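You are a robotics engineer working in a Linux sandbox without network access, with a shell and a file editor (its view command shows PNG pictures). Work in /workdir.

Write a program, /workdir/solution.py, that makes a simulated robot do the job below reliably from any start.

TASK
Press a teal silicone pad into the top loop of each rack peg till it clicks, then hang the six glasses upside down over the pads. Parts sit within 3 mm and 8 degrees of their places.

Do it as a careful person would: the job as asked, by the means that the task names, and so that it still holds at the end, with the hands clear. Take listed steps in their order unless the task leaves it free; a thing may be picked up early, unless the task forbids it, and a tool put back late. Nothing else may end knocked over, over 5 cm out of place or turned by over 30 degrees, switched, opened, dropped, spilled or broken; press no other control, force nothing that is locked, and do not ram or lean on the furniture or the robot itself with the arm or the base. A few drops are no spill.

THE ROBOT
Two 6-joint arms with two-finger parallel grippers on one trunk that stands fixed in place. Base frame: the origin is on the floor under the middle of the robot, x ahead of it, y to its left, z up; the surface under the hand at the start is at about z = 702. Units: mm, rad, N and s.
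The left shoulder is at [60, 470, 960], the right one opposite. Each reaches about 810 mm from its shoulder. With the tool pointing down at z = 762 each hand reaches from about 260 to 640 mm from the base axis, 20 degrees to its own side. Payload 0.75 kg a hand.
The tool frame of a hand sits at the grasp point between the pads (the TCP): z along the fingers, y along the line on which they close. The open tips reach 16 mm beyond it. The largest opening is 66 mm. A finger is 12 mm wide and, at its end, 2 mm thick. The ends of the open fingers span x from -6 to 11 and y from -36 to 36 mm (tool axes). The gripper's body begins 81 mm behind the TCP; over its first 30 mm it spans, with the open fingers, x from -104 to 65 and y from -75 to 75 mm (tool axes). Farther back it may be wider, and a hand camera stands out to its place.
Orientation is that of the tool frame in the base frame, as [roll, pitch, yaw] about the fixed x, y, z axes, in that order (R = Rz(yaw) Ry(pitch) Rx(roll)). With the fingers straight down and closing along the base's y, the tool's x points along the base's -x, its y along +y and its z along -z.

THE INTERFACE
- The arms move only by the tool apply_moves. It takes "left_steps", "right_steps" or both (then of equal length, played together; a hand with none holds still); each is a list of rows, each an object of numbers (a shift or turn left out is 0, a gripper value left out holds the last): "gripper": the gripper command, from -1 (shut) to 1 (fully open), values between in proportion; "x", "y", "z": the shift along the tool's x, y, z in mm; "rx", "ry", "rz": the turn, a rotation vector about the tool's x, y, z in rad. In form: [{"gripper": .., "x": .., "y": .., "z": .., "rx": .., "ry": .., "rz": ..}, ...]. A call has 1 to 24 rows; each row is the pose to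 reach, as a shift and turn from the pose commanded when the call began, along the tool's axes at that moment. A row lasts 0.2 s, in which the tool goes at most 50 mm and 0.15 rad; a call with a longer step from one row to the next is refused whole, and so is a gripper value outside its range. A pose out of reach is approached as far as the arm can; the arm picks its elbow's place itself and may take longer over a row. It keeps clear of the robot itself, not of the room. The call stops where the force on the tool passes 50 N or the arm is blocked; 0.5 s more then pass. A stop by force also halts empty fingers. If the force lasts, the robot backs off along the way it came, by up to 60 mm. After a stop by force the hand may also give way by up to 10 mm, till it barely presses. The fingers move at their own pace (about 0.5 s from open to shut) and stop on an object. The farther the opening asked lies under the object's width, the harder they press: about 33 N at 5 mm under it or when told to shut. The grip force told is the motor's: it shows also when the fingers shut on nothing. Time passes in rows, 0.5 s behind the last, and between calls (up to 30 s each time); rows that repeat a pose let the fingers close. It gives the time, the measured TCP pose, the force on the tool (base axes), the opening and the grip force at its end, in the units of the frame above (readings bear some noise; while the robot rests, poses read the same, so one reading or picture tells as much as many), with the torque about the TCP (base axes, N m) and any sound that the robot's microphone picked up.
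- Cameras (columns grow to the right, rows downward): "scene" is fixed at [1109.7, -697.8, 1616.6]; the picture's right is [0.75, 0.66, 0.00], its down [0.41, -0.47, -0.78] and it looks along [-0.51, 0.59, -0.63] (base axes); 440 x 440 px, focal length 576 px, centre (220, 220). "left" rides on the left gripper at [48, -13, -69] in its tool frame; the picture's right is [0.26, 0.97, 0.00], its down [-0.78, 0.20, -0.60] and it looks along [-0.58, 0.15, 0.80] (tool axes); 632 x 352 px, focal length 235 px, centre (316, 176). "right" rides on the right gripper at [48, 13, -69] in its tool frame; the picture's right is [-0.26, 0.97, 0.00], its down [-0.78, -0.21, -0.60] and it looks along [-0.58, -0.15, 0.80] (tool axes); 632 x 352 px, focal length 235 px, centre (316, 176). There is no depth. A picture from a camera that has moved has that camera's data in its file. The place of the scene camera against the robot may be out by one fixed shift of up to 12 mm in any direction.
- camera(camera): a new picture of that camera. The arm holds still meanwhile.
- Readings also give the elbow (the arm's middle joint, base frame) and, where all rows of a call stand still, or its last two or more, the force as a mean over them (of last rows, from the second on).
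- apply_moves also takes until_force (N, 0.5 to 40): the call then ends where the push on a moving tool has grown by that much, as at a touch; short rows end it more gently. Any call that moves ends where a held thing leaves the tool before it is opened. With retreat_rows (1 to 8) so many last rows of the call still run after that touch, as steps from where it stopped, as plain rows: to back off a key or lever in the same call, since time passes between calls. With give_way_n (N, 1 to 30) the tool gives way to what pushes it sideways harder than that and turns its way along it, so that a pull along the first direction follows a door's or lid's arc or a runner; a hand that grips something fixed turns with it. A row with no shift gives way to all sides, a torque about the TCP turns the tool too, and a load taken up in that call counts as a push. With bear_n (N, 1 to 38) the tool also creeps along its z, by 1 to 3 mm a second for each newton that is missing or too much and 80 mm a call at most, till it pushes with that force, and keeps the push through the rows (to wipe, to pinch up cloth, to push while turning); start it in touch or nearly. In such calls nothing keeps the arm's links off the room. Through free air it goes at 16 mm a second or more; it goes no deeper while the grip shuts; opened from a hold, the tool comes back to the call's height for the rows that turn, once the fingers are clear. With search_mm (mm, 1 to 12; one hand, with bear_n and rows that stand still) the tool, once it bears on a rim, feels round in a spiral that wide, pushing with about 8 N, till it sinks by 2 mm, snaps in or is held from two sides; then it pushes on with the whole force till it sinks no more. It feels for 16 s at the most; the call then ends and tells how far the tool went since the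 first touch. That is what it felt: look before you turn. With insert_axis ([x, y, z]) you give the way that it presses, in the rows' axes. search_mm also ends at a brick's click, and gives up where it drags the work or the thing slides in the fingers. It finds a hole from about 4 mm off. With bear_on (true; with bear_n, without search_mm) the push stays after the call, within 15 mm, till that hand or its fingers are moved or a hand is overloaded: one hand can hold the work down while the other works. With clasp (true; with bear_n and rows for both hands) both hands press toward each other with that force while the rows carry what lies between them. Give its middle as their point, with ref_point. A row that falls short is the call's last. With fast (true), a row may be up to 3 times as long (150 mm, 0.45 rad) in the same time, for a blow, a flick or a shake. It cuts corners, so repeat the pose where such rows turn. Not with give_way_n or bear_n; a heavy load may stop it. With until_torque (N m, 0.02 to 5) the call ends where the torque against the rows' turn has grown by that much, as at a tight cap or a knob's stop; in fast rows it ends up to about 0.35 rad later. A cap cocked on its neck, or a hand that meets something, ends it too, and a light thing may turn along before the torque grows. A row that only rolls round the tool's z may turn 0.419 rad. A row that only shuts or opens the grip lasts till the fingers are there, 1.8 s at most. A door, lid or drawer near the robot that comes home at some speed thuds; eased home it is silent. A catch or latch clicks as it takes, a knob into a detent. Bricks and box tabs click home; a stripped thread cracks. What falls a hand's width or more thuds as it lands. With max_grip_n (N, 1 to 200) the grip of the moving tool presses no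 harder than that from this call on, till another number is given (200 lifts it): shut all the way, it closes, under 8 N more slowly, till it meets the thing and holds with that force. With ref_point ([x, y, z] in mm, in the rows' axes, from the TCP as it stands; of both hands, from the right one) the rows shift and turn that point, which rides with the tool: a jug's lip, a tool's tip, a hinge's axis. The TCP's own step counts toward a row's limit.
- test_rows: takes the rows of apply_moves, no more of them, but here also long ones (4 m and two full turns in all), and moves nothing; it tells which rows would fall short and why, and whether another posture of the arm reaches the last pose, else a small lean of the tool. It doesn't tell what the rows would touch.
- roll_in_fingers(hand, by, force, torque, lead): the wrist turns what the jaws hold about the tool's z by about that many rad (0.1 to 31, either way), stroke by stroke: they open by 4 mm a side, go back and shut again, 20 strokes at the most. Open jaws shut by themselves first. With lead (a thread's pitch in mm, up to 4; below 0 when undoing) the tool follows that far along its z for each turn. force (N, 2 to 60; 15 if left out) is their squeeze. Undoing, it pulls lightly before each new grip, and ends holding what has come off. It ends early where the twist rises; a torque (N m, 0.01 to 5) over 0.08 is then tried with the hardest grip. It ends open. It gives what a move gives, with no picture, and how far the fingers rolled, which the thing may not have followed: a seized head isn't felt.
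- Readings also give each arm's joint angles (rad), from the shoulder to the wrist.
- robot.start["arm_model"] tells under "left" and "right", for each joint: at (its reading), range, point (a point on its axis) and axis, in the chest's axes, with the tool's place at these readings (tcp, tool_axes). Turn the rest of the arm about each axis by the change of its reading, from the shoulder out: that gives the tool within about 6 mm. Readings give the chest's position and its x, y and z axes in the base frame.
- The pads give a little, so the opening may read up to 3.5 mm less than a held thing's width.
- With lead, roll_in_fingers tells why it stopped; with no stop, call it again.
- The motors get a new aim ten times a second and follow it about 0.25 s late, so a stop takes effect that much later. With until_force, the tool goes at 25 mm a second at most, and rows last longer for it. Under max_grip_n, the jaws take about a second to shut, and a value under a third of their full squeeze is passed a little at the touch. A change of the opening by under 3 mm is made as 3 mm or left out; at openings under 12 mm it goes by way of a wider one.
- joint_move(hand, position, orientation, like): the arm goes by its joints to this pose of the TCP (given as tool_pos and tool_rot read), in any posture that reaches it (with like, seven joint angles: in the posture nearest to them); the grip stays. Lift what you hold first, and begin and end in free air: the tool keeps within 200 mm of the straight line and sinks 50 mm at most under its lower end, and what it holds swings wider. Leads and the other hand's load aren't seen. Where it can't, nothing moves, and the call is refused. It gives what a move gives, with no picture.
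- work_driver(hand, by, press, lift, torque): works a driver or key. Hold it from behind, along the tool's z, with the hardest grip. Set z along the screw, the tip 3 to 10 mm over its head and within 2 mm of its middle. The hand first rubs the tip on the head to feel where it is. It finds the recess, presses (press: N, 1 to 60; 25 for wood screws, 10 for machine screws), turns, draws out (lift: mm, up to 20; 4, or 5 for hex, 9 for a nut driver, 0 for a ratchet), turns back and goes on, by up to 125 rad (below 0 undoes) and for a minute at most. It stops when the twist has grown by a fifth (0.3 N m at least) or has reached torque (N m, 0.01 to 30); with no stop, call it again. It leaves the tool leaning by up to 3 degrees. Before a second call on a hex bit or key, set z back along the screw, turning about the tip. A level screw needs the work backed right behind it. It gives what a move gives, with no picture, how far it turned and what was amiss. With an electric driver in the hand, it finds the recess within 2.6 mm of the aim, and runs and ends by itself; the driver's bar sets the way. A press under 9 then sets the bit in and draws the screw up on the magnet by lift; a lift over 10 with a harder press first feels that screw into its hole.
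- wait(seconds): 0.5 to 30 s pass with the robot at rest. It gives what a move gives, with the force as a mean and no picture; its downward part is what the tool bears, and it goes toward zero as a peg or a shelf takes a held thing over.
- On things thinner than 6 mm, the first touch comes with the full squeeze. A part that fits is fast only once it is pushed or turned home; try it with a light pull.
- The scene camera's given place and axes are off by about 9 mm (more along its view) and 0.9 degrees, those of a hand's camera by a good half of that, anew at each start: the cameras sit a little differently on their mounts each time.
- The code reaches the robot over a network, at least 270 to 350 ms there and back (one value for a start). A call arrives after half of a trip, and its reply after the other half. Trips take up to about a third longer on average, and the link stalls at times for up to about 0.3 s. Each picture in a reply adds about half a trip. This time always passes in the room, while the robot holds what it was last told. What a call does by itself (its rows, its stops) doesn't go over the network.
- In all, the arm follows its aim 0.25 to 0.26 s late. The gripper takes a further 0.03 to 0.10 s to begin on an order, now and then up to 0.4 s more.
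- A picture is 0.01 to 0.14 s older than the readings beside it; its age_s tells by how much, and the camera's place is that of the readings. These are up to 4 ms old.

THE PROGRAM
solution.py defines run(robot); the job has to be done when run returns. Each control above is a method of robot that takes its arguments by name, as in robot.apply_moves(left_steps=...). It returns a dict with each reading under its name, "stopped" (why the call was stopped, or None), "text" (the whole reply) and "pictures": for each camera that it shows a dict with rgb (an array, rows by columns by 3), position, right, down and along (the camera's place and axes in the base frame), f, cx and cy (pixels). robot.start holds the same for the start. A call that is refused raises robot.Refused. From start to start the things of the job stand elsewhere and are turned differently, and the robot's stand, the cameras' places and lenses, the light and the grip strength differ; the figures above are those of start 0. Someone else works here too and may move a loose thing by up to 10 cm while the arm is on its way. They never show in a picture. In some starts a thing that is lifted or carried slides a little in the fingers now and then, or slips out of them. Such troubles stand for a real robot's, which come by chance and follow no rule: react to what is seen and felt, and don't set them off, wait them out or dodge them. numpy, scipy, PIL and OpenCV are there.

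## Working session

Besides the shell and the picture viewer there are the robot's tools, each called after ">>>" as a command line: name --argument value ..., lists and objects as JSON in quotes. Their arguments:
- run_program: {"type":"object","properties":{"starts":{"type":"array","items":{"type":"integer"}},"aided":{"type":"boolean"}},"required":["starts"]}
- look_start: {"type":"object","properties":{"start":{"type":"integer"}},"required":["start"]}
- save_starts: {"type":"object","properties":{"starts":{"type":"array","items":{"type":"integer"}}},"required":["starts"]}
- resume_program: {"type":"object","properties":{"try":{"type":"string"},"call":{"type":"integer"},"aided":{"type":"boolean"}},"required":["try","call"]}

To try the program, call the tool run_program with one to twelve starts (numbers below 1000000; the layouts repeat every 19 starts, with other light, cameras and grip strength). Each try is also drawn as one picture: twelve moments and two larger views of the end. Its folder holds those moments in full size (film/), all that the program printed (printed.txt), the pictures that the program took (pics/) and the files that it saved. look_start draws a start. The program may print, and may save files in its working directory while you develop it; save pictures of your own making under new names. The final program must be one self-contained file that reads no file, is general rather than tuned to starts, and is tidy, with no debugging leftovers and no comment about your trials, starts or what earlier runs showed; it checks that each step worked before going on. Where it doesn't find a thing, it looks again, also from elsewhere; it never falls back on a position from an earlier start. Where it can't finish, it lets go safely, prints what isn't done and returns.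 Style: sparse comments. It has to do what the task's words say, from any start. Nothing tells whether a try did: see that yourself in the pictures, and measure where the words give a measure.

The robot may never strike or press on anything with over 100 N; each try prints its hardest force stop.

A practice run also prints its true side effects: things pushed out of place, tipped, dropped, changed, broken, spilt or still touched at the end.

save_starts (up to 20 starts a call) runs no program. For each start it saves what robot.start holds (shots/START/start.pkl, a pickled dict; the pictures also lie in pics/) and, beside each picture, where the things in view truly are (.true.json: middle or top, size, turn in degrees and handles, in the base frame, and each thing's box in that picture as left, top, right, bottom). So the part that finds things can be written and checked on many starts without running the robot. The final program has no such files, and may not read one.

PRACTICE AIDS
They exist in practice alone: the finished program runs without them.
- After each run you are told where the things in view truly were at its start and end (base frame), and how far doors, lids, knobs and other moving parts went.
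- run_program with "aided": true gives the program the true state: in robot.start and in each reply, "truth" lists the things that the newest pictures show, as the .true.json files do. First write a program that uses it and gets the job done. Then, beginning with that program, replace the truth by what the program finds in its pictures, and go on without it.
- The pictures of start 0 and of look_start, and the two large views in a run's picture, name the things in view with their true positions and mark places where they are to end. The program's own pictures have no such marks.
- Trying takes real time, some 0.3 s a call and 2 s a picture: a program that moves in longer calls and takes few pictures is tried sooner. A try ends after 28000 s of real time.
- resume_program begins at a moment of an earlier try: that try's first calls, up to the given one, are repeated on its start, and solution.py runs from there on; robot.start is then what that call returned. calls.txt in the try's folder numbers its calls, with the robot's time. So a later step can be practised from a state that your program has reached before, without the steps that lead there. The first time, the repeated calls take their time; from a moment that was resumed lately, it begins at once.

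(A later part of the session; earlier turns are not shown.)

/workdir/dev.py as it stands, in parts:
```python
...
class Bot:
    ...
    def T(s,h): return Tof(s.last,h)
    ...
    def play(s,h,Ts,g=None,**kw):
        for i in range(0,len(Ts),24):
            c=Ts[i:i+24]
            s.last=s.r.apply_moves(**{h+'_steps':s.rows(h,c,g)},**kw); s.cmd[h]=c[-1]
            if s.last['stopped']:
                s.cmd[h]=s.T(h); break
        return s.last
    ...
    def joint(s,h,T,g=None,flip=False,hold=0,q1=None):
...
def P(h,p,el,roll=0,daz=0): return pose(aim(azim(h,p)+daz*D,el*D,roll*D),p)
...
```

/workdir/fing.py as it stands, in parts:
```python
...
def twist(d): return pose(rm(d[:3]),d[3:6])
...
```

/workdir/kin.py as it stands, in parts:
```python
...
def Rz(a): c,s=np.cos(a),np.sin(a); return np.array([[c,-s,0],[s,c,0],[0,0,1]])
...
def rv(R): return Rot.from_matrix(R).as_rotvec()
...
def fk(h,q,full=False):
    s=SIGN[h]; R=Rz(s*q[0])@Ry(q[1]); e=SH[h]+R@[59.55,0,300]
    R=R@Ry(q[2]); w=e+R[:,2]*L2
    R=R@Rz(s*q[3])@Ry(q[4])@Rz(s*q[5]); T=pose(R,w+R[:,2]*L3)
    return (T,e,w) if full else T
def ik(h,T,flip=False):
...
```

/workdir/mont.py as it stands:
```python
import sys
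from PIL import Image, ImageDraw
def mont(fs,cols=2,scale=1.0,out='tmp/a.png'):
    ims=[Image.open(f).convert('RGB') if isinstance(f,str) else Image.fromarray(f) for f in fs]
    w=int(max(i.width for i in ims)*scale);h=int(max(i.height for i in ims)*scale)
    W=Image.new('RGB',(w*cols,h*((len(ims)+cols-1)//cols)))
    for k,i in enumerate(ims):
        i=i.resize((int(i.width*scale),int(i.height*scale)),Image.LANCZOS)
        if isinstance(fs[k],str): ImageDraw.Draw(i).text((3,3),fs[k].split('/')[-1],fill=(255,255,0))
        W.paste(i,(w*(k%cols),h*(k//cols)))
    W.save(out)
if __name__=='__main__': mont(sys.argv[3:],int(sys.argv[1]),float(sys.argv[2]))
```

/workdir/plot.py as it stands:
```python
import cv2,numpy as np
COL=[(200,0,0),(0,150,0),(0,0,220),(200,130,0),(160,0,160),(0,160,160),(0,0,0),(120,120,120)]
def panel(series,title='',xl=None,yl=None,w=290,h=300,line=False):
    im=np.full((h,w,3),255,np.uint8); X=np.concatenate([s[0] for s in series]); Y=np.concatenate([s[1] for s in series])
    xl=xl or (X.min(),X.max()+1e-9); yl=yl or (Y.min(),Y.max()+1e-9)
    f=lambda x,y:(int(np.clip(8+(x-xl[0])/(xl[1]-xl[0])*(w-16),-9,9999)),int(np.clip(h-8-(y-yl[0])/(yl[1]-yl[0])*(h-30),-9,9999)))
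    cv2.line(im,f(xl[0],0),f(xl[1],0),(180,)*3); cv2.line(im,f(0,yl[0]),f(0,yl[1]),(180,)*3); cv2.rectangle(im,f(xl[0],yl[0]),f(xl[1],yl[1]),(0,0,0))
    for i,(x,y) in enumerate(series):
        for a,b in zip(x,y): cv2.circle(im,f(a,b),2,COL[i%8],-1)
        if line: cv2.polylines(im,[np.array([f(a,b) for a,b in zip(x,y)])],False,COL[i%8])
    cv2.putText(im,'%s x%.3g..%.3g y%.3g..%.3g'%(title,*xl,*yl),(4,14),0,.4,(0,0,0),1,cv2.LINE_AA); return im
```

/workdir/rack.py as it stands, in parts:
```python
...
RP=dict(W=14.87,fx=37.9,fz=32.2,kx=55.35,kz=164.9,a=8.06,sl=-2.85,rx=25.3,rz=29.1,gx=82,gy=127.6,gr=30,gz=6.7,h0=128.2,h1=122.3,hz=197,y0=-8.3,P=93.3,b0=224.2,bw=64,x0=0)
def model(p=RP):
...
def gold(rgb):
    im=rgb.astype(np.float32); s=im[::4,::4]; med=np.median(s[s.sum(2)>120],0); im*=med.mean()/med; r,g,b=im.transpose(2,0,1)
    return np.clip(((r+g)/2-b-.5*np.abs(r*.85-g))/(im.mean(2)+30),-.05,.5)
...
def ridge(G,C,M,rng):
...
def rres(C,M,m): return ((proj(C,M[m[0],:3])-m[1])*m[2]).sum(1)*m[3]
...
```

View /workdir/tmp/a.png

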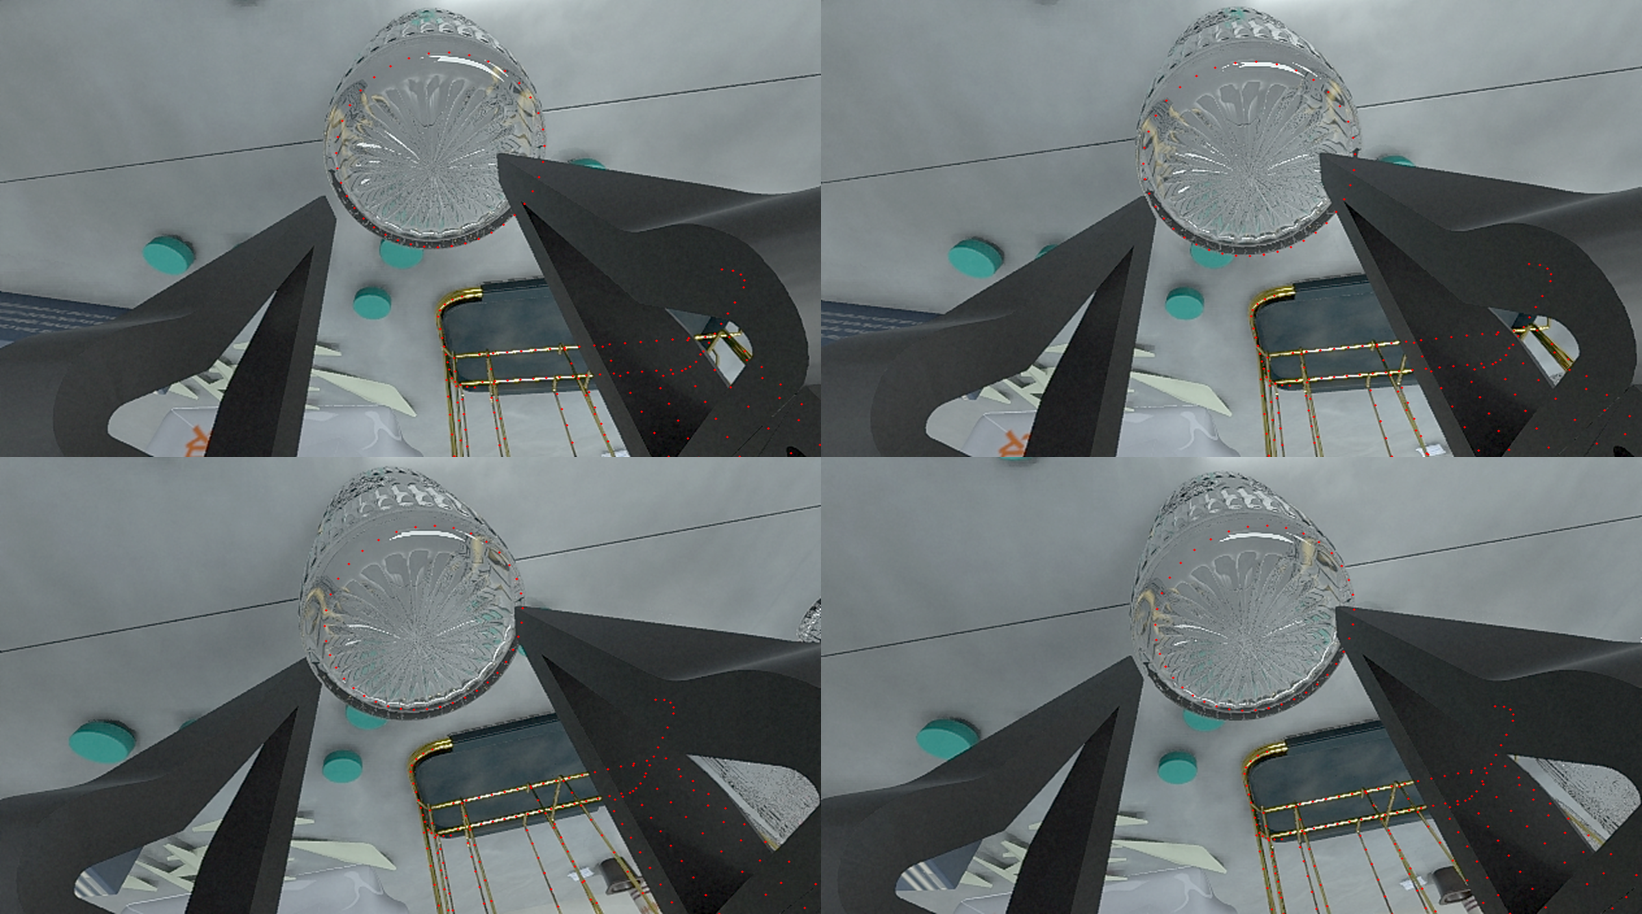

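```bash
cd /workdir && cat > solution.py <<'EOF'
import sys,os; sys.path.insert(0,'/workdir')
from dev import *
def run(robot):
    b=Bot(robot); h='right'; out=[]
    b.joint('left',P('left',(380,560,1100),80))
    b.joint(h,P(h,(420,-100,1010),80)); q0=ik(h,b.cmd[h])
    for a in list(range(0,45,3))+list(range(45,-45,-3))+list(range(-45,30,3)):
        b.play(h,[fk(h,q0+a*1e-3*np.array([1,1,-1,1,1,1]))]); out.append((ik(h,b.cmd[h])-q0,ik(h,b.T(h))-q0,b.last['time'],b.q(h)-q0))
    pickle.dump(out,open('hyst.pkl','wb'))
    rng=np.random.default_rng(0); f=open('d.txt','w')
    for amp,n,rep in ((.03,12,1),(.03,12,2),(.015,8,1)):
      for k in range(5):
        q=q0+rng.normal(0,.008,6)
        b.play(h,[fk(h,q+amp*(1-i/n)*(-1)**i*np.array([.4,1,-1,.6,.6,.6])) for i in range(1,n+1) for _ in range(rep)]); print(amp,n,rep,((ik(h,b.T(h))-q)*1000).round(1),file=f)
EOF
```

```text
(no output)
```

>>> run_program --starts '[1,2]' --aided true

```text
start 1: the program ran to its end; ended at 134 s after 87 calls; force stops 0; side effects: none; picture: runs/020_start1/film.png
truly, at the start (base frame, mm): embossed glass middle [371.0, 392.0, 764.0], turned 136.0 degrees; embossed glass middle [561.0, 312.0, 764.0], turned 93.0 degrees; embossed glass middle [418.0, 177.0, 764.0], turned 144.0 degrees; embossed glass middle [552.0, 142.0, 764.0], turned 24.0 degrees; embossed glass middle [695.0, 306.0, 764.0], turned 107.0 degrees; embossed glass middle [699.0, 152.0, 764.0], turned 84.0 degrees; silicone pad middle [366.0, -76.0, 720.0], turned -110.0 degrees; silicone pad middle [368.0, -395.0, 720.0], turned 88.0 degrees; silicone pad middle [212.0, -242.0, 720.0], turned -22.0 degrees; silicone pad middle [454.0, -246.0, 720.0], turned 103.0 degrees; silicone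 pad middle [386.0, -332.0, 720.0], turned -69.0 degrees; silicone pad middle [396.0, -205.0, 720.0], turned -6.0 degrees; glass rack middle [546.0, -65.0, 826.0], turned -91.0 degrees; drip tray middle [546.0, -65.0, 720.0], turned -91.0 degrees; folded paper middle [516.0, -364.0, 717.0], its own corners [[521.0, -301.0, 725.0], [505.0, -426.0, 712.0], [512.0, -427.0, 712.0], [526.0, -301.0, 725.0]], 100% lying open; folded paper middle [618.0, -305.0, 719.0], its own corners [[554.0, -357.0, 720.0], [652.0, -313.0, 712.0], [620.0, -271.0, 712.0], [551.0, -353.0, 720.0]], 100% lying open
truly, at the end (base frame, mm): embossed glass middle [371.0, 392.0, 764.0], turned 136.0 degrees; embossed glass middle [561.0, 312.0, 764.0], turned 93.0 degrees; embossed glass middle [418.0, 177.0, 764.0], turned 144.0 degrees; embossed glass middle [552.0, 142.0, 764.0], turned 24.0 degrees; embossed glass middle [695.0, 306.0, 764.0], turned 107.0 degrees; embossed glass middle [699.0, 152.0, 764.0], turned 84.0 degrees; silicone pad middle [366.0, -76.0, 720.0], turned -110.0 degrees; silicone pad middle [368.0, -395.0, 720.0], turned 88.0 degrees; silicone pad middle [212.0, -242.0, 720.0], turned -22.0 degrees; silicone pad middle [454.0, -246.0, 720.0], turned 103.0 degrees; silicone pad middle [386.0, -332.0, 720.0], turned -69.0 degrees; silicone pad middle [396.0, -205.0, 720.0], turned -6.0 degrees; glass rack middle [546.0, -65.0, 826.0], turned -91.0 degrees; drip tray middle [546.0, -65.0, 720.0], turned -91.0 degrees; folded paper middle [516.0, -364.0, 717.0], its own corners [[521.0, -301.0, 725.0], [505.0, -426.0, 712.0], [512.0, -427.0, 712.0], [526.0, -301.0, 725.0]], 100% lying open; folded paper middle [618.0, -305.0, 719.0], its own corners [[554.0, -357.0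, 720.0], [652.0, -313.0, 712.0], [620.0, -271.0, 712.0], [551.0, -353.0, 720.0]], 100% lying open

start 2: the program ran to its end; ended at 134 s after 87 calls; force stops 0; side effects: none; picture: runs/020_start2/film.png
truly, at the start (base frame, mm): embossed glass middle [259.0, 490.0, 761.0], turned 22.0 degrees; embossed glass middle [445.0, 540.0, 761.0], turned -26.0 degrees; embossed glass middle [372.0, 335.0, 761.0], turned 56.0 degrees; embossed glass middle [343.0, 184.0, 761.0], turned 13.0 degrees; embossed glass middle [528.0, 464.0, 761.0], turned 91.0 degrees; embossed glass middle [675.0, 288.0, 761.0], turned 121.0 degrees; silicone pad middle [417.0, -72.0, 717.0], turned 109.0 degrees; silicone pad middle [513.0, -118.0, 717.0], turned 129.0 degrees; silicone pad middle [334.0, 44.0, 717.0], turned 163.0 degrees; silicone pad middle [454.0, -173.0, 717.0], turned 102.0 degrees; silicone pad middle [593.0, -56.0, 717.0], turned -61.0 degrees; silicone pad middle [540.0, -197.0, 717.0], turned -145.0 degrees; glass rack middle [521.0, 138.0, 823.0], turned -72.0 degrees; drip tray middle [521.0, 138.0, 717.0], turned -72.0 degrees
truly, at the end (base frame, mm): embossed glass middle [259.0, 490.0, 761.0], turned 22.0 degrees; embossed glass middle [445.0, 540.0, 761.0], turned -26.0 degrees; embossed glass middle [372.0, 335.0, 761.0], turned 56.0 degrees; embossed glass middle [343.0, 184.0, 761.0], turned 13.0 degrees; embossed glass middle [528.0, 464.0, 761.0], turned 91.0 degrees; embossed glass middle [675.0, 288.0, 761.0], turned 121.0 degrees; silicone pad middle [417.0, -72.0, 717.0], turned 109.0 degrees; silicone pad middle [513.0, -118.0, 717.0], turned 129.0 degrees; silicone pad middle [334.0, 44.0, 717.0], turned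 163.0 degrees; silicone pad middle [454.0, -173.0, 717.0], turned 102.0 degrees; silicone pad middle [593.0, -56.0, 717.0], turned -61.0 degrees; silicone pad middle [540.0, -197.0, 717.0], turned -145.0 degrees; folded paper middle [591.0, -154.0, 714.0], its own corners [[575.0, -93.0, 722.0], [601.0, -216.0, 709.0], [608.0, -215.0, 709.0], [581.0, -91.0, 722.0]], 100% lying open; glass rack middle [521.0, 138.0, 823.0], turned -72.0 degrees; folded paper middle [650.0, -188.0, 712.0], its own corners [[649.0, -126.0, 709.0], [645.0, -250.0, 717.0], [652.0, -250.0, 716.0], [654.0, -126.0, 709.0]], 100% lying open; folded paper middle [659.0, -167.0, 717.0], its own corners [[598.0, -174.0, 715.0], [691.0, -184.0, 714.0], [689.0, -148.0, 712.0], [598.0, -168.0, 714.0]], 100% lying open
```

```bash
cd /workdir && cat runs/020*/d.txt; cat > t1.py <<'EOF'
from dev import *
import glob
from plot import panel
from mont import mont
P=[]
for j in range(6):
    S=[]
    for f in sorted(glob.glob('runs/020*/hyst.pkl')):
        o=pickle.load(open(f,'rb')); c=np.array([x[0][j] for x in o])*1000; q=np.array([x[1][j] for x in o])*1000; S.append((c,q))
    P.append(panel(S,str(j),(-50,50),(-50,50),420,420,True))
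mont(P,3)
EOF
python3 t1.py
```

```text
0.03 12 1 [-2.7  6.8 11.2  4.4 -2.3 -1. ]
0.03 12 1 [-4.4  6.7  1.3  3.7 -1.4 -0.6]
0.03 12 1 [ 0.6  7.2 -6.7  1.4  3.  -3.1]
0.03 12 1 [-2.5  1.3  3.1  2.  -1.9  0.1]
0.03 12 1 [-4.1  4.3  5.4  3.8  0.8 -1.5]
0.03 12 2 [-1.8  6.   6.1  0.7 -5.3 -0.2]
0.03 12 2 [-2.8  5.1  5.7  1.9 -1.6 -3.3]
0.03 12 2 [-0.7  8.6 -4.3  2.1  2.1 -2.2]
0.03 12 2 [-3.   6.8 11.   3.1 -4.7 -5.1]
0.03 12 2 [-0.5  1.6 10.   2.4 -3.1 -3.4]
0.015 8 1 [-5.8 10.8 -0.4  1.5  1.9 -5.3]
0.015 8 1 [-4.4 -1.   1.5  4.7  3.  -2.5]
0.015 8 1 [ 0.  11.3  4.6  4.5  0.3 -3.9]
0.015 8 1 [ 1.3 -2.4  3.3  1.4  2.1 -3.3]
0.015 8 1 [ 2.6  9.8  6.1  0.8  1.8 -4.7]
0.03 12 1 [-3.1 11.3 -1.3  5.5  5.8 -1.6]
0.03 12 1 [-5.2  3.   1.8  5.2 -1.3 -3.7]
0.03 12 1 [-3.7  4.1  2.1  8.  -2.5 -0.6]
0.03 12 1 [-3.3  0.8 -0.8  8.7  6.6 -4.6]
0.03 12 1 [-6.2  4.3  2.9  8.4 -1.8 -4.3]
0.03 12 2 [-2.5  1.8  4.3  8.   1.6 -2. ]
0.03 12 2 [-3.9  4.3  7.5  9.3 -3.7 -5.8]
0.03 12 2 [-3.9  6.  11.7  8.4 -8.3 -4.4]
0.03 12 2 [-4.1  3.8  9.6 10.  -4.3 -3.5]
0.03 12 2 [-3.6  6.7 -7.3  4.8  4.1 -5.9]
0.015 8 1 [-7.8 14.1  1.6  6.6 -2.3 -5.1]
0.015 8 1 [-5.3 -0.7  2.1  7.2 -3.  -5.7]
0.015 8 1 [-0.7 11.3  7.3  6.3 -5.4 -2.9]
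0.015 8 1 [-1.2 -3.2  6.2  4.6 -0.   1.6]
0.015 8 1 [-0.9  8.4  6.5  5.5 -5.3 -4.2]
```

View /workdir/tmp/a.png

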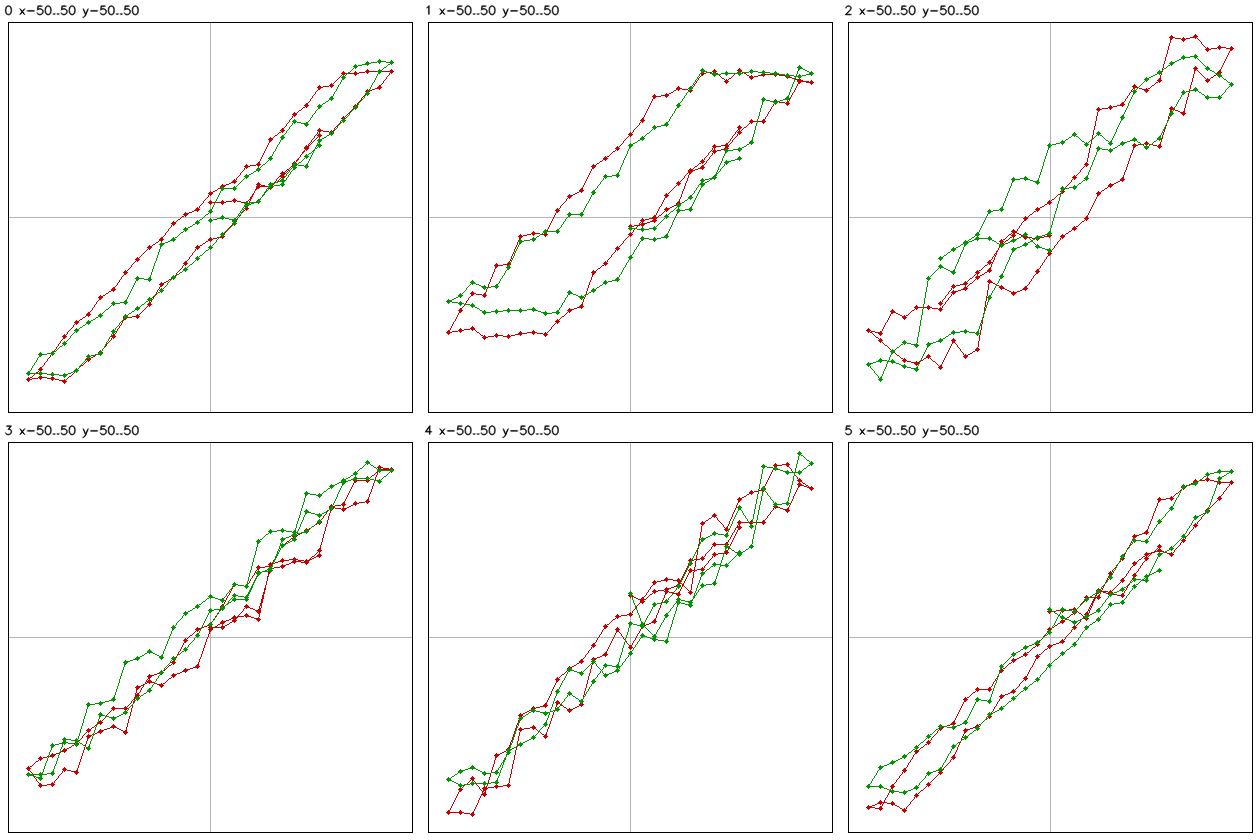

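```bash
cd /workdir && cat > t1.py <<'EOF'
from dev import *
import glob
from scipy.optimize import least_squares
from plot import panel
from mont import mont
h='right'; q0=ik(h,P(h,(420,-100,1010),80)); print(q0); PP=[]
for f in sorted(glob.glob('runs/020*/hyst.pkl')):
    o=pickle.load(open(f,'rb')); c=np.array([x[0] for x in o]); q=np.array([x[1] for x in o]); print(((q-np.array([x[3] for x in o])).std(0)*1000).round(1))
    def r(x):
        s=q[0]; out=[]
        for a,b in zip(c,q):
            s=np.clip(s,a+x[6:]-x[:6],a+x[6:]+x[:6]); A=fk(h,q0+s); B=fk(h,q0+b); out.append(np.r_[Rz(-q0[0])@(B[:3,3]-A[:3,3]),rv(A[:3,:3].T@B[:3,:3])*100])
        return np.ravel(out)
    s=least_squares(r,np.r_[np.array([5,13,7,2,2,4])*1e-3,np.zeros(6)]); E=s.fun.reshape(-1,6); print(s.x*1000,E.std(0),np.diff(E,axis=0).std(0))
    PP.append(panel([(np.arange(len(E)),E[:,j]) for j in range(3)],'',None,(-3,3),800,300,True))
    PP.append(panel([(np.arange(len(E)),E[:,j]) for j in range(3,6)],'',None,(-3,3),800,300,True))
mont(PP,2)
EOF
python3 t1.py
```

```text
[ 0.799  0.44   1.129  0.     1.398 -0.   ]
[0.6 0.9 1.2 0.9 1.3 0.8]
[ 6.232 13.335  7.524  2.247  3.026  4.253 -0.857  7.038 -1.273  1.845  3.914 -0.867] [0.57  0.584 0.853 0.265 0.245 0.173] [0.492 0.524 0.769 0.309 0.304 0.14 ]
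[0.6 0.9 1.3 0.9 1.2 1.1]
[ 5.351 14.503  8.544  1.757  3.294  5.472 -2.295  5.314  2.51   6.324  1.112 -1.399] [0.578 0.681 0.681 0.265 0.304 0.117] [0.501 0.675 0.747 0.306 0.367 0.128]
```

View /workdir/tmp/a.png

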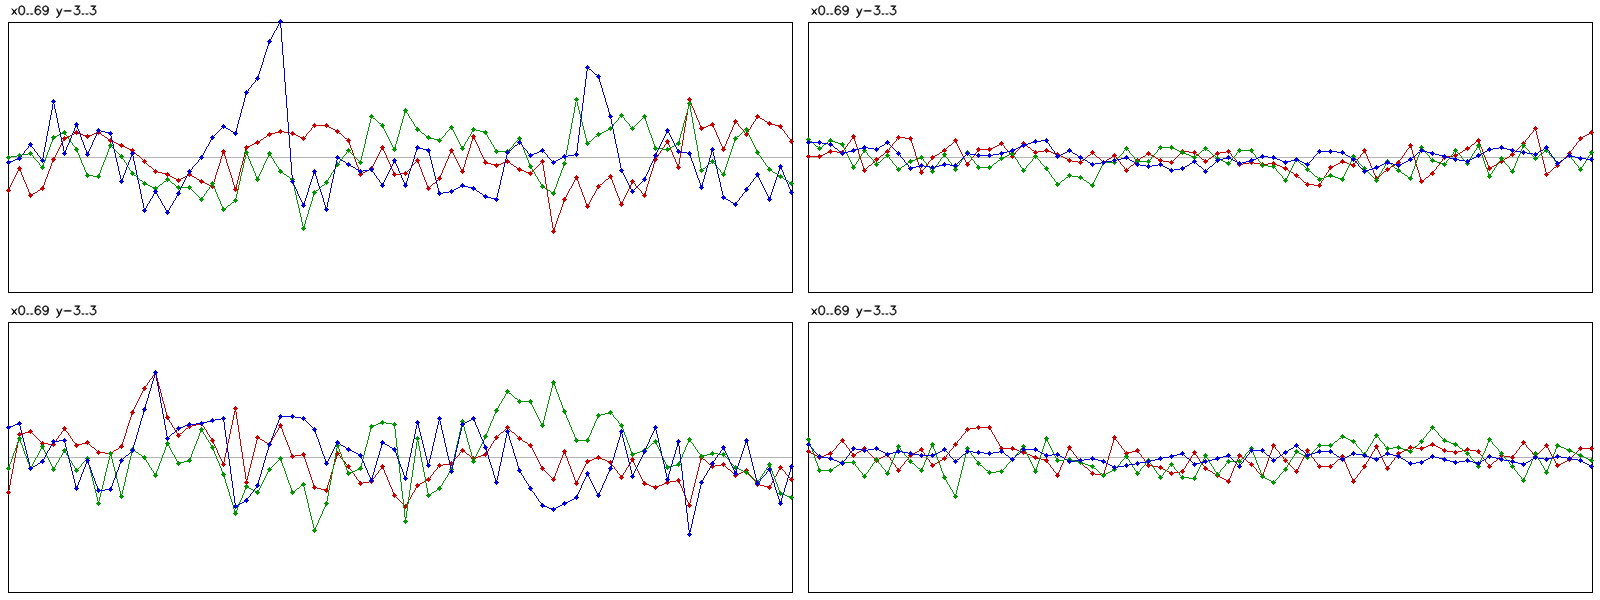

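```bash
cd /workdir && cat > t3.py <<'EOF'
from rack import *
O=pickle.load(open('tmp/cal.pkl','rb'))
# joint fit on pixels: shared rack shape + tool offset; per arm offsets and rack pose; small slack per view
keys=list(RP); n=len(keys); p=dict(RP); tool=np.zeros(6); base=np.zeros(3)
for o in O:
    L=pickle.load(open(o['f'],'rb')); l=[e for e in L if e[0]!='finger' and e[1]==o['h']]
    for v,e in zip(o['V'],l): v['G']=gold(e[2]['pictures'][o['h']]['rgb']); v['K']=inv(o['RK'])@v['C']
    o['x']=np.zeros(12)
sa=np.r_[[.05]*6,[.001,.001,.005],[.7]*3]; sv=np.r_[[.003]*3,[.8]*3]
for it in range(4):
    Ms=[model(p)]+[model({**p,k:p[k]+.01}) for k in keys]; N=n+6+12*len(O); H=np.zeros((N,N)); g=np.zeros(N); back=[]; e1=[];e2=[]
    for a,o in enumerate(O):
        k=o['k']; Mk=[M*[k,k,k,1,1,1,1] for M in Ms]; idx=np.r_[np.arange(n+6),n+6+12*a+np.arange(12)]
        H[idx[-12:],idx[-12:]]+=1/sa**2; g[idx[-12:]]+=o['x']/sa**2
        for v in o['V']:
            m=ridge(v['G'],v['K'],Mk[0],2); r=rres(v['K'],Mk[0],m); w=1/np.sqrt(1+(r/.4)**2)/.6
            def kin(K,t,x):
                E=inv(fk(o['h'],v['q']+x[:6])@twist(t))@o['RK']@twist(x[6:])@K@inv(o['HE']); return np.r_[rv(E[:3,:3]),E[:3,3]]/sv
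            r2=kin(v['K'],tool,o['x']); I6=np.eye(6)*1e-5; e1.append(r); e2.append(r2*sv)
            A=np.zeros((len(r)+6,n+18)); A[:-6,:n]=np.array([(rres(v['K'],M,m)-r)/.01*w for M in Mk[1:]]).T
            A[-6:,n:n+6]=np.array([(kin(v['K'],tool+d,o['x'])-r2)/1e-5 for d in I6]).T
            A[-6:,n+6:]=np.array([(kin(v['K'],tool,o['x']+d)-r2)/1e-5 for d in np.eye(12)*1e-5]).T
            B=np.array([np.r_[(rres(v['K']@twist(d),Mk[0],m)-r)*w,kin(v['K']@twist(d),tool,o['x'])-r2]/1e-5 for d in I6]).T
            R=np.r_[r*w,r2]; Pi=np.linalg.pinv(B); A2=A-B@(Pi@A); H[np.ix_(idx,idx)]+=A2.T@A2; g[idx]+=A2.T@R; back.append((v,Pi@A,Pi@R,idx))
    H[np.arange(n),np.arange(n)]+=.05
    d=-np.linalg.solve(H,g)
    for i,k in enumerate(keys): p[k]+=d[i]
    tool+=d[n:n+6]
    for a,o in enumerate(O): o['x']+=d[n+6+12*a:n+18+12*a]
    for v,A,R,idx in back: v['K']=v['K']@twist(-R-A@d[idx])
    print(np.median(np.abs(np.concatenate(e1))),np.std(e2,0))
print({k:round(float(v),2) for k,v in p.items()},tool[:3]/D,tool[3:])
for o in O: print((o['x'][:9]/D).round(2),o['x'][9:].round(1))
EOF
python3 t3.py
```

```text
0.3130693902638107 [0.025 0.028 0.049 3.333 3.777 3.405]
0.30134961317729836 [0.003 0.003 0.003 0.747 0.741 0.593]
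0.2990676023793552 [0.003 0.002 0.002 0.629 0.679 0.513]
0.2983046457172943 [0.003 0.002 0.002 0.605 0.663 0.496]
{'W': 14.91, 'fx': 38.46, 'fz': 32.1, 'kx': 55.47, 'kz': 162.49, 'a': 7.83, 'sl': -1.28, 'rx': 25.32, 'rz': 26.86, 'gx': 82.53, 'gy': 128.11, 'gr': 29.74, 'gz': 4.95, 'h0': 127.86, 'h1': 122.56, 'hz': 195.62, 'y0': -8.12, 'P': 93.78, 'b0': 223.15, 'bw': 66.62, 'x0': 0.54} [ 0.    -0.019 -1.164] [-2.141  0.232  2.501]
[ 0.08  0.22 -0.32  0.    0.37  2.78  0.18 -0.17  0.29] [ 0.2 -0.4  0.5]
[-0.19 -0.25  0.55  0.87 -0.68 -0.2  -0.01  0.05  0.45] [ 0.7  0.3 -0. ]
[-0.13 -0.59  0.78  1.15 -1.76 -0.34  0.1   0.05 -0.46] [ 1.4 -1.2  0.3]
[-0.28  0.51 -0.27 -0.43  1.97 -0.43  0.03 -0.13 -0.76] [-2.9 -2.  -0.5]
[ 1.04  0.47 -0.02 -3.75  1.14 -1.97 -0.05 -0.08  0.34] [-2.   2.9  0.1]
[-0.34  0.18 -0.42  0.26  1.96  3.54 -0.13 -0.13 -0.23] [-1.5 -0.7 -0.1]
[ 1.61 -0.04  0.42 -4.04 -1.42 -1.08  0.01  0.02 -0.61] [0.2 0.4 0.1]
[-0.08  0.31 -0.11 -0.46  1.53  2.    0.01 -0.08 -0.49] [-0.9 -0.4 -0.5]
[ 1.37  0.54 -0.23 -4.63  0.7   2.6  -0.04 -0.07 -0.25] [-1.2  2.1 -0. ]
[ 0.49  0.    0.18 -0.71 -1.26  1.02 -0.04 -0.02  0.03] [ 1.5  0.8 -0.6]
[-0.08 -0.21  0.28  0.69 -0.88  2.89  0.12 -0.07 -0.04] [ 0.7 -1.2  0.4]
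[ 1.14  0.3  -0.24 -3.2   0.26 -1.05 -0.02 -0.05  0.21] [-1.  -0.6  0.3]
```

```bash
cd /workdir && ls && cat kin.py dev.py
```

```text
__pycache__
ba0.py
ba1.py
ba2.py
ba3.py
dev.py
fing.py
kin.py
mont.py
pics
plot.py
rack.py
runs
shots
solution.py
star.py
start0
t1.py
t2.py
t3.py
tab.py
tmp
tru.py
zoom.py
import numpy as np
from scipy.spatial.transform import Rotation as Rot
def Rx(a): c,s=np.cos(a),np.sin(a); return np.array([[1,0,0],[0,c,-s],[0,s,c]])
def Ry(a): c,s=np.cos(a),np.sin(a); return np.array([[c,0,s],[0,1,0],[-s,0,c]])
def Rz(a): c,s=np.cos(a),np.sin(a); return np.array([[c,-s,0],[s,c,0],[0,0,1]])
def unit(v): v=np.asarray(v,float); return v/np.linalg.norm(v)
def pose(R=np.eye(3),p=(0,0,0)):
    T=np.eye(4); T[:3,:3]=R; T[:3,3]=p; return T
def inv(T): return pose(T[:3,:3].T,-T[:3,:3].T@T[:3,3])
def app(T,P): return np.asarray(P,float)@T[:3,:3].T+T[:3,3]
def rv(R): return Rot.from_matrix(R).as_rotvec()
def rm(v): return Rot.from_rotvec(v).as_matrix()
SIGN={'left':-1,'right':1}
SH={'left':np.array([60,470,960.]),'right':np.array([60,-470,960.])}
L1=np.hypot(59.55,300); A1=np.arctan2(59.55,300); L2=300.; L3=199.7
LO=np.array([-3.05,-1.815,0.035,-3.05,-1.83,-3.05]); HI=np.array([3.05,1.22,3.1,3.05,2.199,3.05])
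def fk(h,q,full=False):
    s=SIGN[h]; R=Rz(s*q[0])@Ry(q[1]); e=SH[h]+R@[59.55,0,300]
    R=R@Ry(q[2]); w=e+R[:,2]*L2
    R=R@Rz(s*q[3])@Ry(q[4])@Rz(s*q[5]); T=pose(R,w+R[:,2]*L3)
    return (T,e,w) if full else T
def ik(h,T,flip=False):
    s=SIGN[h]; w=T[:3,3]-T[:3,2]*L3-SH[h]; r=np.hypot(w[0],w[1]); d=np.linalg.norm(w)
    c=(d*d-L1*L1-L2*L2)/(2*L1*L2)
    if abs(c)>1: return None
    b=np.arccos(c); az=np.arctan2(w[1],w[0])
    q1=np.arctan2(r,w[2])-np.arctan2(L2*np.sin(b),L1+L2*np.cos(b))-A1; q2=b+A1
    M=(Rz(az)@Ry(q1+q2)).T@T[:3,:3]
    k=-1 if flip else 1
    q4=k*np.arccos(np.clip(M[2,2],-1,1))
    q3=np.arctan2(k*M[1,2],k*M[0,2]); q5=np.arctan2(k*M[2,1],-k*M[2,0])
    return np.array([s*az,q1,q2,s*q3,q4,s*q5])
def qof(r,h): q=r[h+'_joint angles']; return np.array(q[:2]+q[3:])
def Tof(r,h): return pose(Rot.from_euler('xyz',r[h+'_tool_rot']).as_matrix(),r[h+'_tool_pos'])
def aim(az,el,roll=0):
    "tool z at azimuth az, el below the level; roll 0: tool x on the under side"
    return Rz(az)@Ry(np.pi/2+el)@Rz(roll)
def azim(h,p): return np.arctan2(p[1]-SH[h][1],p[0]-SH[h][0])
def camT(p): 
    R=np.array([p['right'],p['down'],p['along']],float).T; u,_,v=np.linalg.svd(R)
    return pose(u@v,p['position'])
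from kin import *
import pickle
np.set_printoptions(precision=3,suppress=True,linewidth=160)
D=np.pi/180
class Bot:
    def __init__(s,robot):
        s.r=robot; s.last=robot.start; s.cmd={h:Tof(robot.start,h) for h in SH}; s.log=[]
    def T(s,h): return Tof(s.last,h)
    def q(s,h): return qof(s.last,h)
    def rows(s,h,Ts,g=None):
        out=[]
        for T in Ts:
            d=inv(s.cmd[h])@T; v=rv(d[:3,:3]); row=dict(zip(('x','y','z','rx','ry','rz'),map(float,[*d[:3,3],*v])))
            if g is not None: row['gripper']=float(g)
            out.append(row)
        return out
    def play(s,h,Ts,g=None,**kw):
        for i in range(0,len(Ts),24):
            c=Ts[i:i+24]
            s.last=s.r.apply_moves(**{h+'_steps':s.rows(h,c,g)},**kw); s.cmd[h]=c[-1]
            if s.last['stopped']:
                s.cmd[h]=s.T(h); break
        return s.last
    def line(s,h,T,g=None,step=40,turn=0.13,hold=0,**kw):
        A=s.cmd[h]; v=rv(A[:3,:3].T@T[:3,:3]); d=T[:3,3]-A[:3,3]
        n=max(1,int(np.ceil(max(np.linalg.norm(d)/step,np.linalg.norm(v)/turn))))
        return s.play(h,[pose(A[:3,:3]@rm(v*k/n),A[:3,3]+d*k/n) for k in range(1,n+1)]+[T]*hold,g,**kw)
    def show(s,h,tag=''):
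        T=s.T(h);C=s.cmd[h]
        print(tag,h,'t',s.last['time'],'pos',T[:3,3],'err',T[:3,3]-C[:3,3],rv(T[:3,:3]@C[:3,:3].T)/D,'q',s.q(h),'F',s.last[h+'_force'],'w',s.last[h+'_width'],s.last[h+'_grip_force'])
    def pic(s,c,tag=''):
        r=s.r.camera(camera=c); s.log.append((tag,c,r,s.last)); pickle.dump(s.log,open('log.pkl','wb')); return r
    def joint(s,h,T,g=None,flip=False,hold=0,q1=None):
        q0=min((ik(h,s.cmd[h],f) for f in (False,True)),key=lambda q:np.abs(q-s.q(h)).sum()) if ik(h,s.cmd[h]) is not None else s.q(h)
        if q1 is None: q1=ik(h,T,flip)
        assert q1 is not None,'unreachable'
        if (q1<LO).any() or (q1>HI).any(): print('LIMIT',q1)
        for n in range(1,200):
            Ts=[s.cmd[h]]+[fk(h,q0+(q1-q0)*k/n) for k in range(1,n+1)]
            if all(np.linalg.norm(a[:3,3]-b[:3,3])<47 and np.linalg.norm(rv(a[:3,:3].T@b[:3,:3]))<0.14 for a,b in zip(Ts,Ts[1:])): break
        return s.play(h,Ts[1:]+Ts[-1:]*hold,g)
def P(h,p,el,roll=0,daz=0): return pose(aim(azim(h,p)+daz*D,el*D,roll*D),p)
def _cam(s):
    R=np.array([[.256*s,.967,0],[-.7757,.2054*s,-.5968],[-.5768,.1528*s,.8025]]).T; u,_,v=np.linalg.svd(R)
    return pose(u@v,[48,-13.1*s,-70.4 if s>0 else -68.8])
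CAM={'left':_cam(1),'right':_cam(-1)}
def view(h,c,t,qmin=.3):
    "tool pose with the camera at c that shows t above the finger tips"
    best=None; d=unit(np.subtract(t,c)); a=unit([.0,-.35,1])
    for ro in np.arange(-180,180,5):
        z=d; x=unit(np.cross(z,[0.01,0.02,1])); A=np.c_[x,np.cross(z,x),z]@Rz(ro*D); B=np.c_[[1,0,0],np.cross(a,[1,0,0]),a]
        T=pose(A@B.T,c)@inv(CAM[h]); q=ik(h,T)
        if q is None or q[4]<qmin or (q<LO+.05).any() or (q>HI-.05).any(): continue
        cost=abs(q[3])*2+abs(q[5])*.5
        if best is None or cost<best[0]: best=(cost,T)
    return best[1]
def things(r,name=None):
    t=r['truth']; t=t['things'] if isinstance(t,dict) else t
    return [x for x in t if name is None or name in x['name']]
def brief(L): return [(x['name'][-5:],x['centre'],x.get('yaw'),x.get('tilt')) for x in L]
def held(b,name,near,c='right'):
    r=b.pic(c); L=things(r,name)
    if not any(np.linalg.norm(np.subtract(t['centre'],near))<110 for t in L): L+=things(b.pic('scene'),name)
    L+=[dict(centre=[0,0,0],tilt=None)]
    return min(L,key=lambda t:np.linalg.norm(np.subtract(t['centre'],near)))
def shift(T,d): return pose(T[:3,:3],T[:3,3]+d)
```

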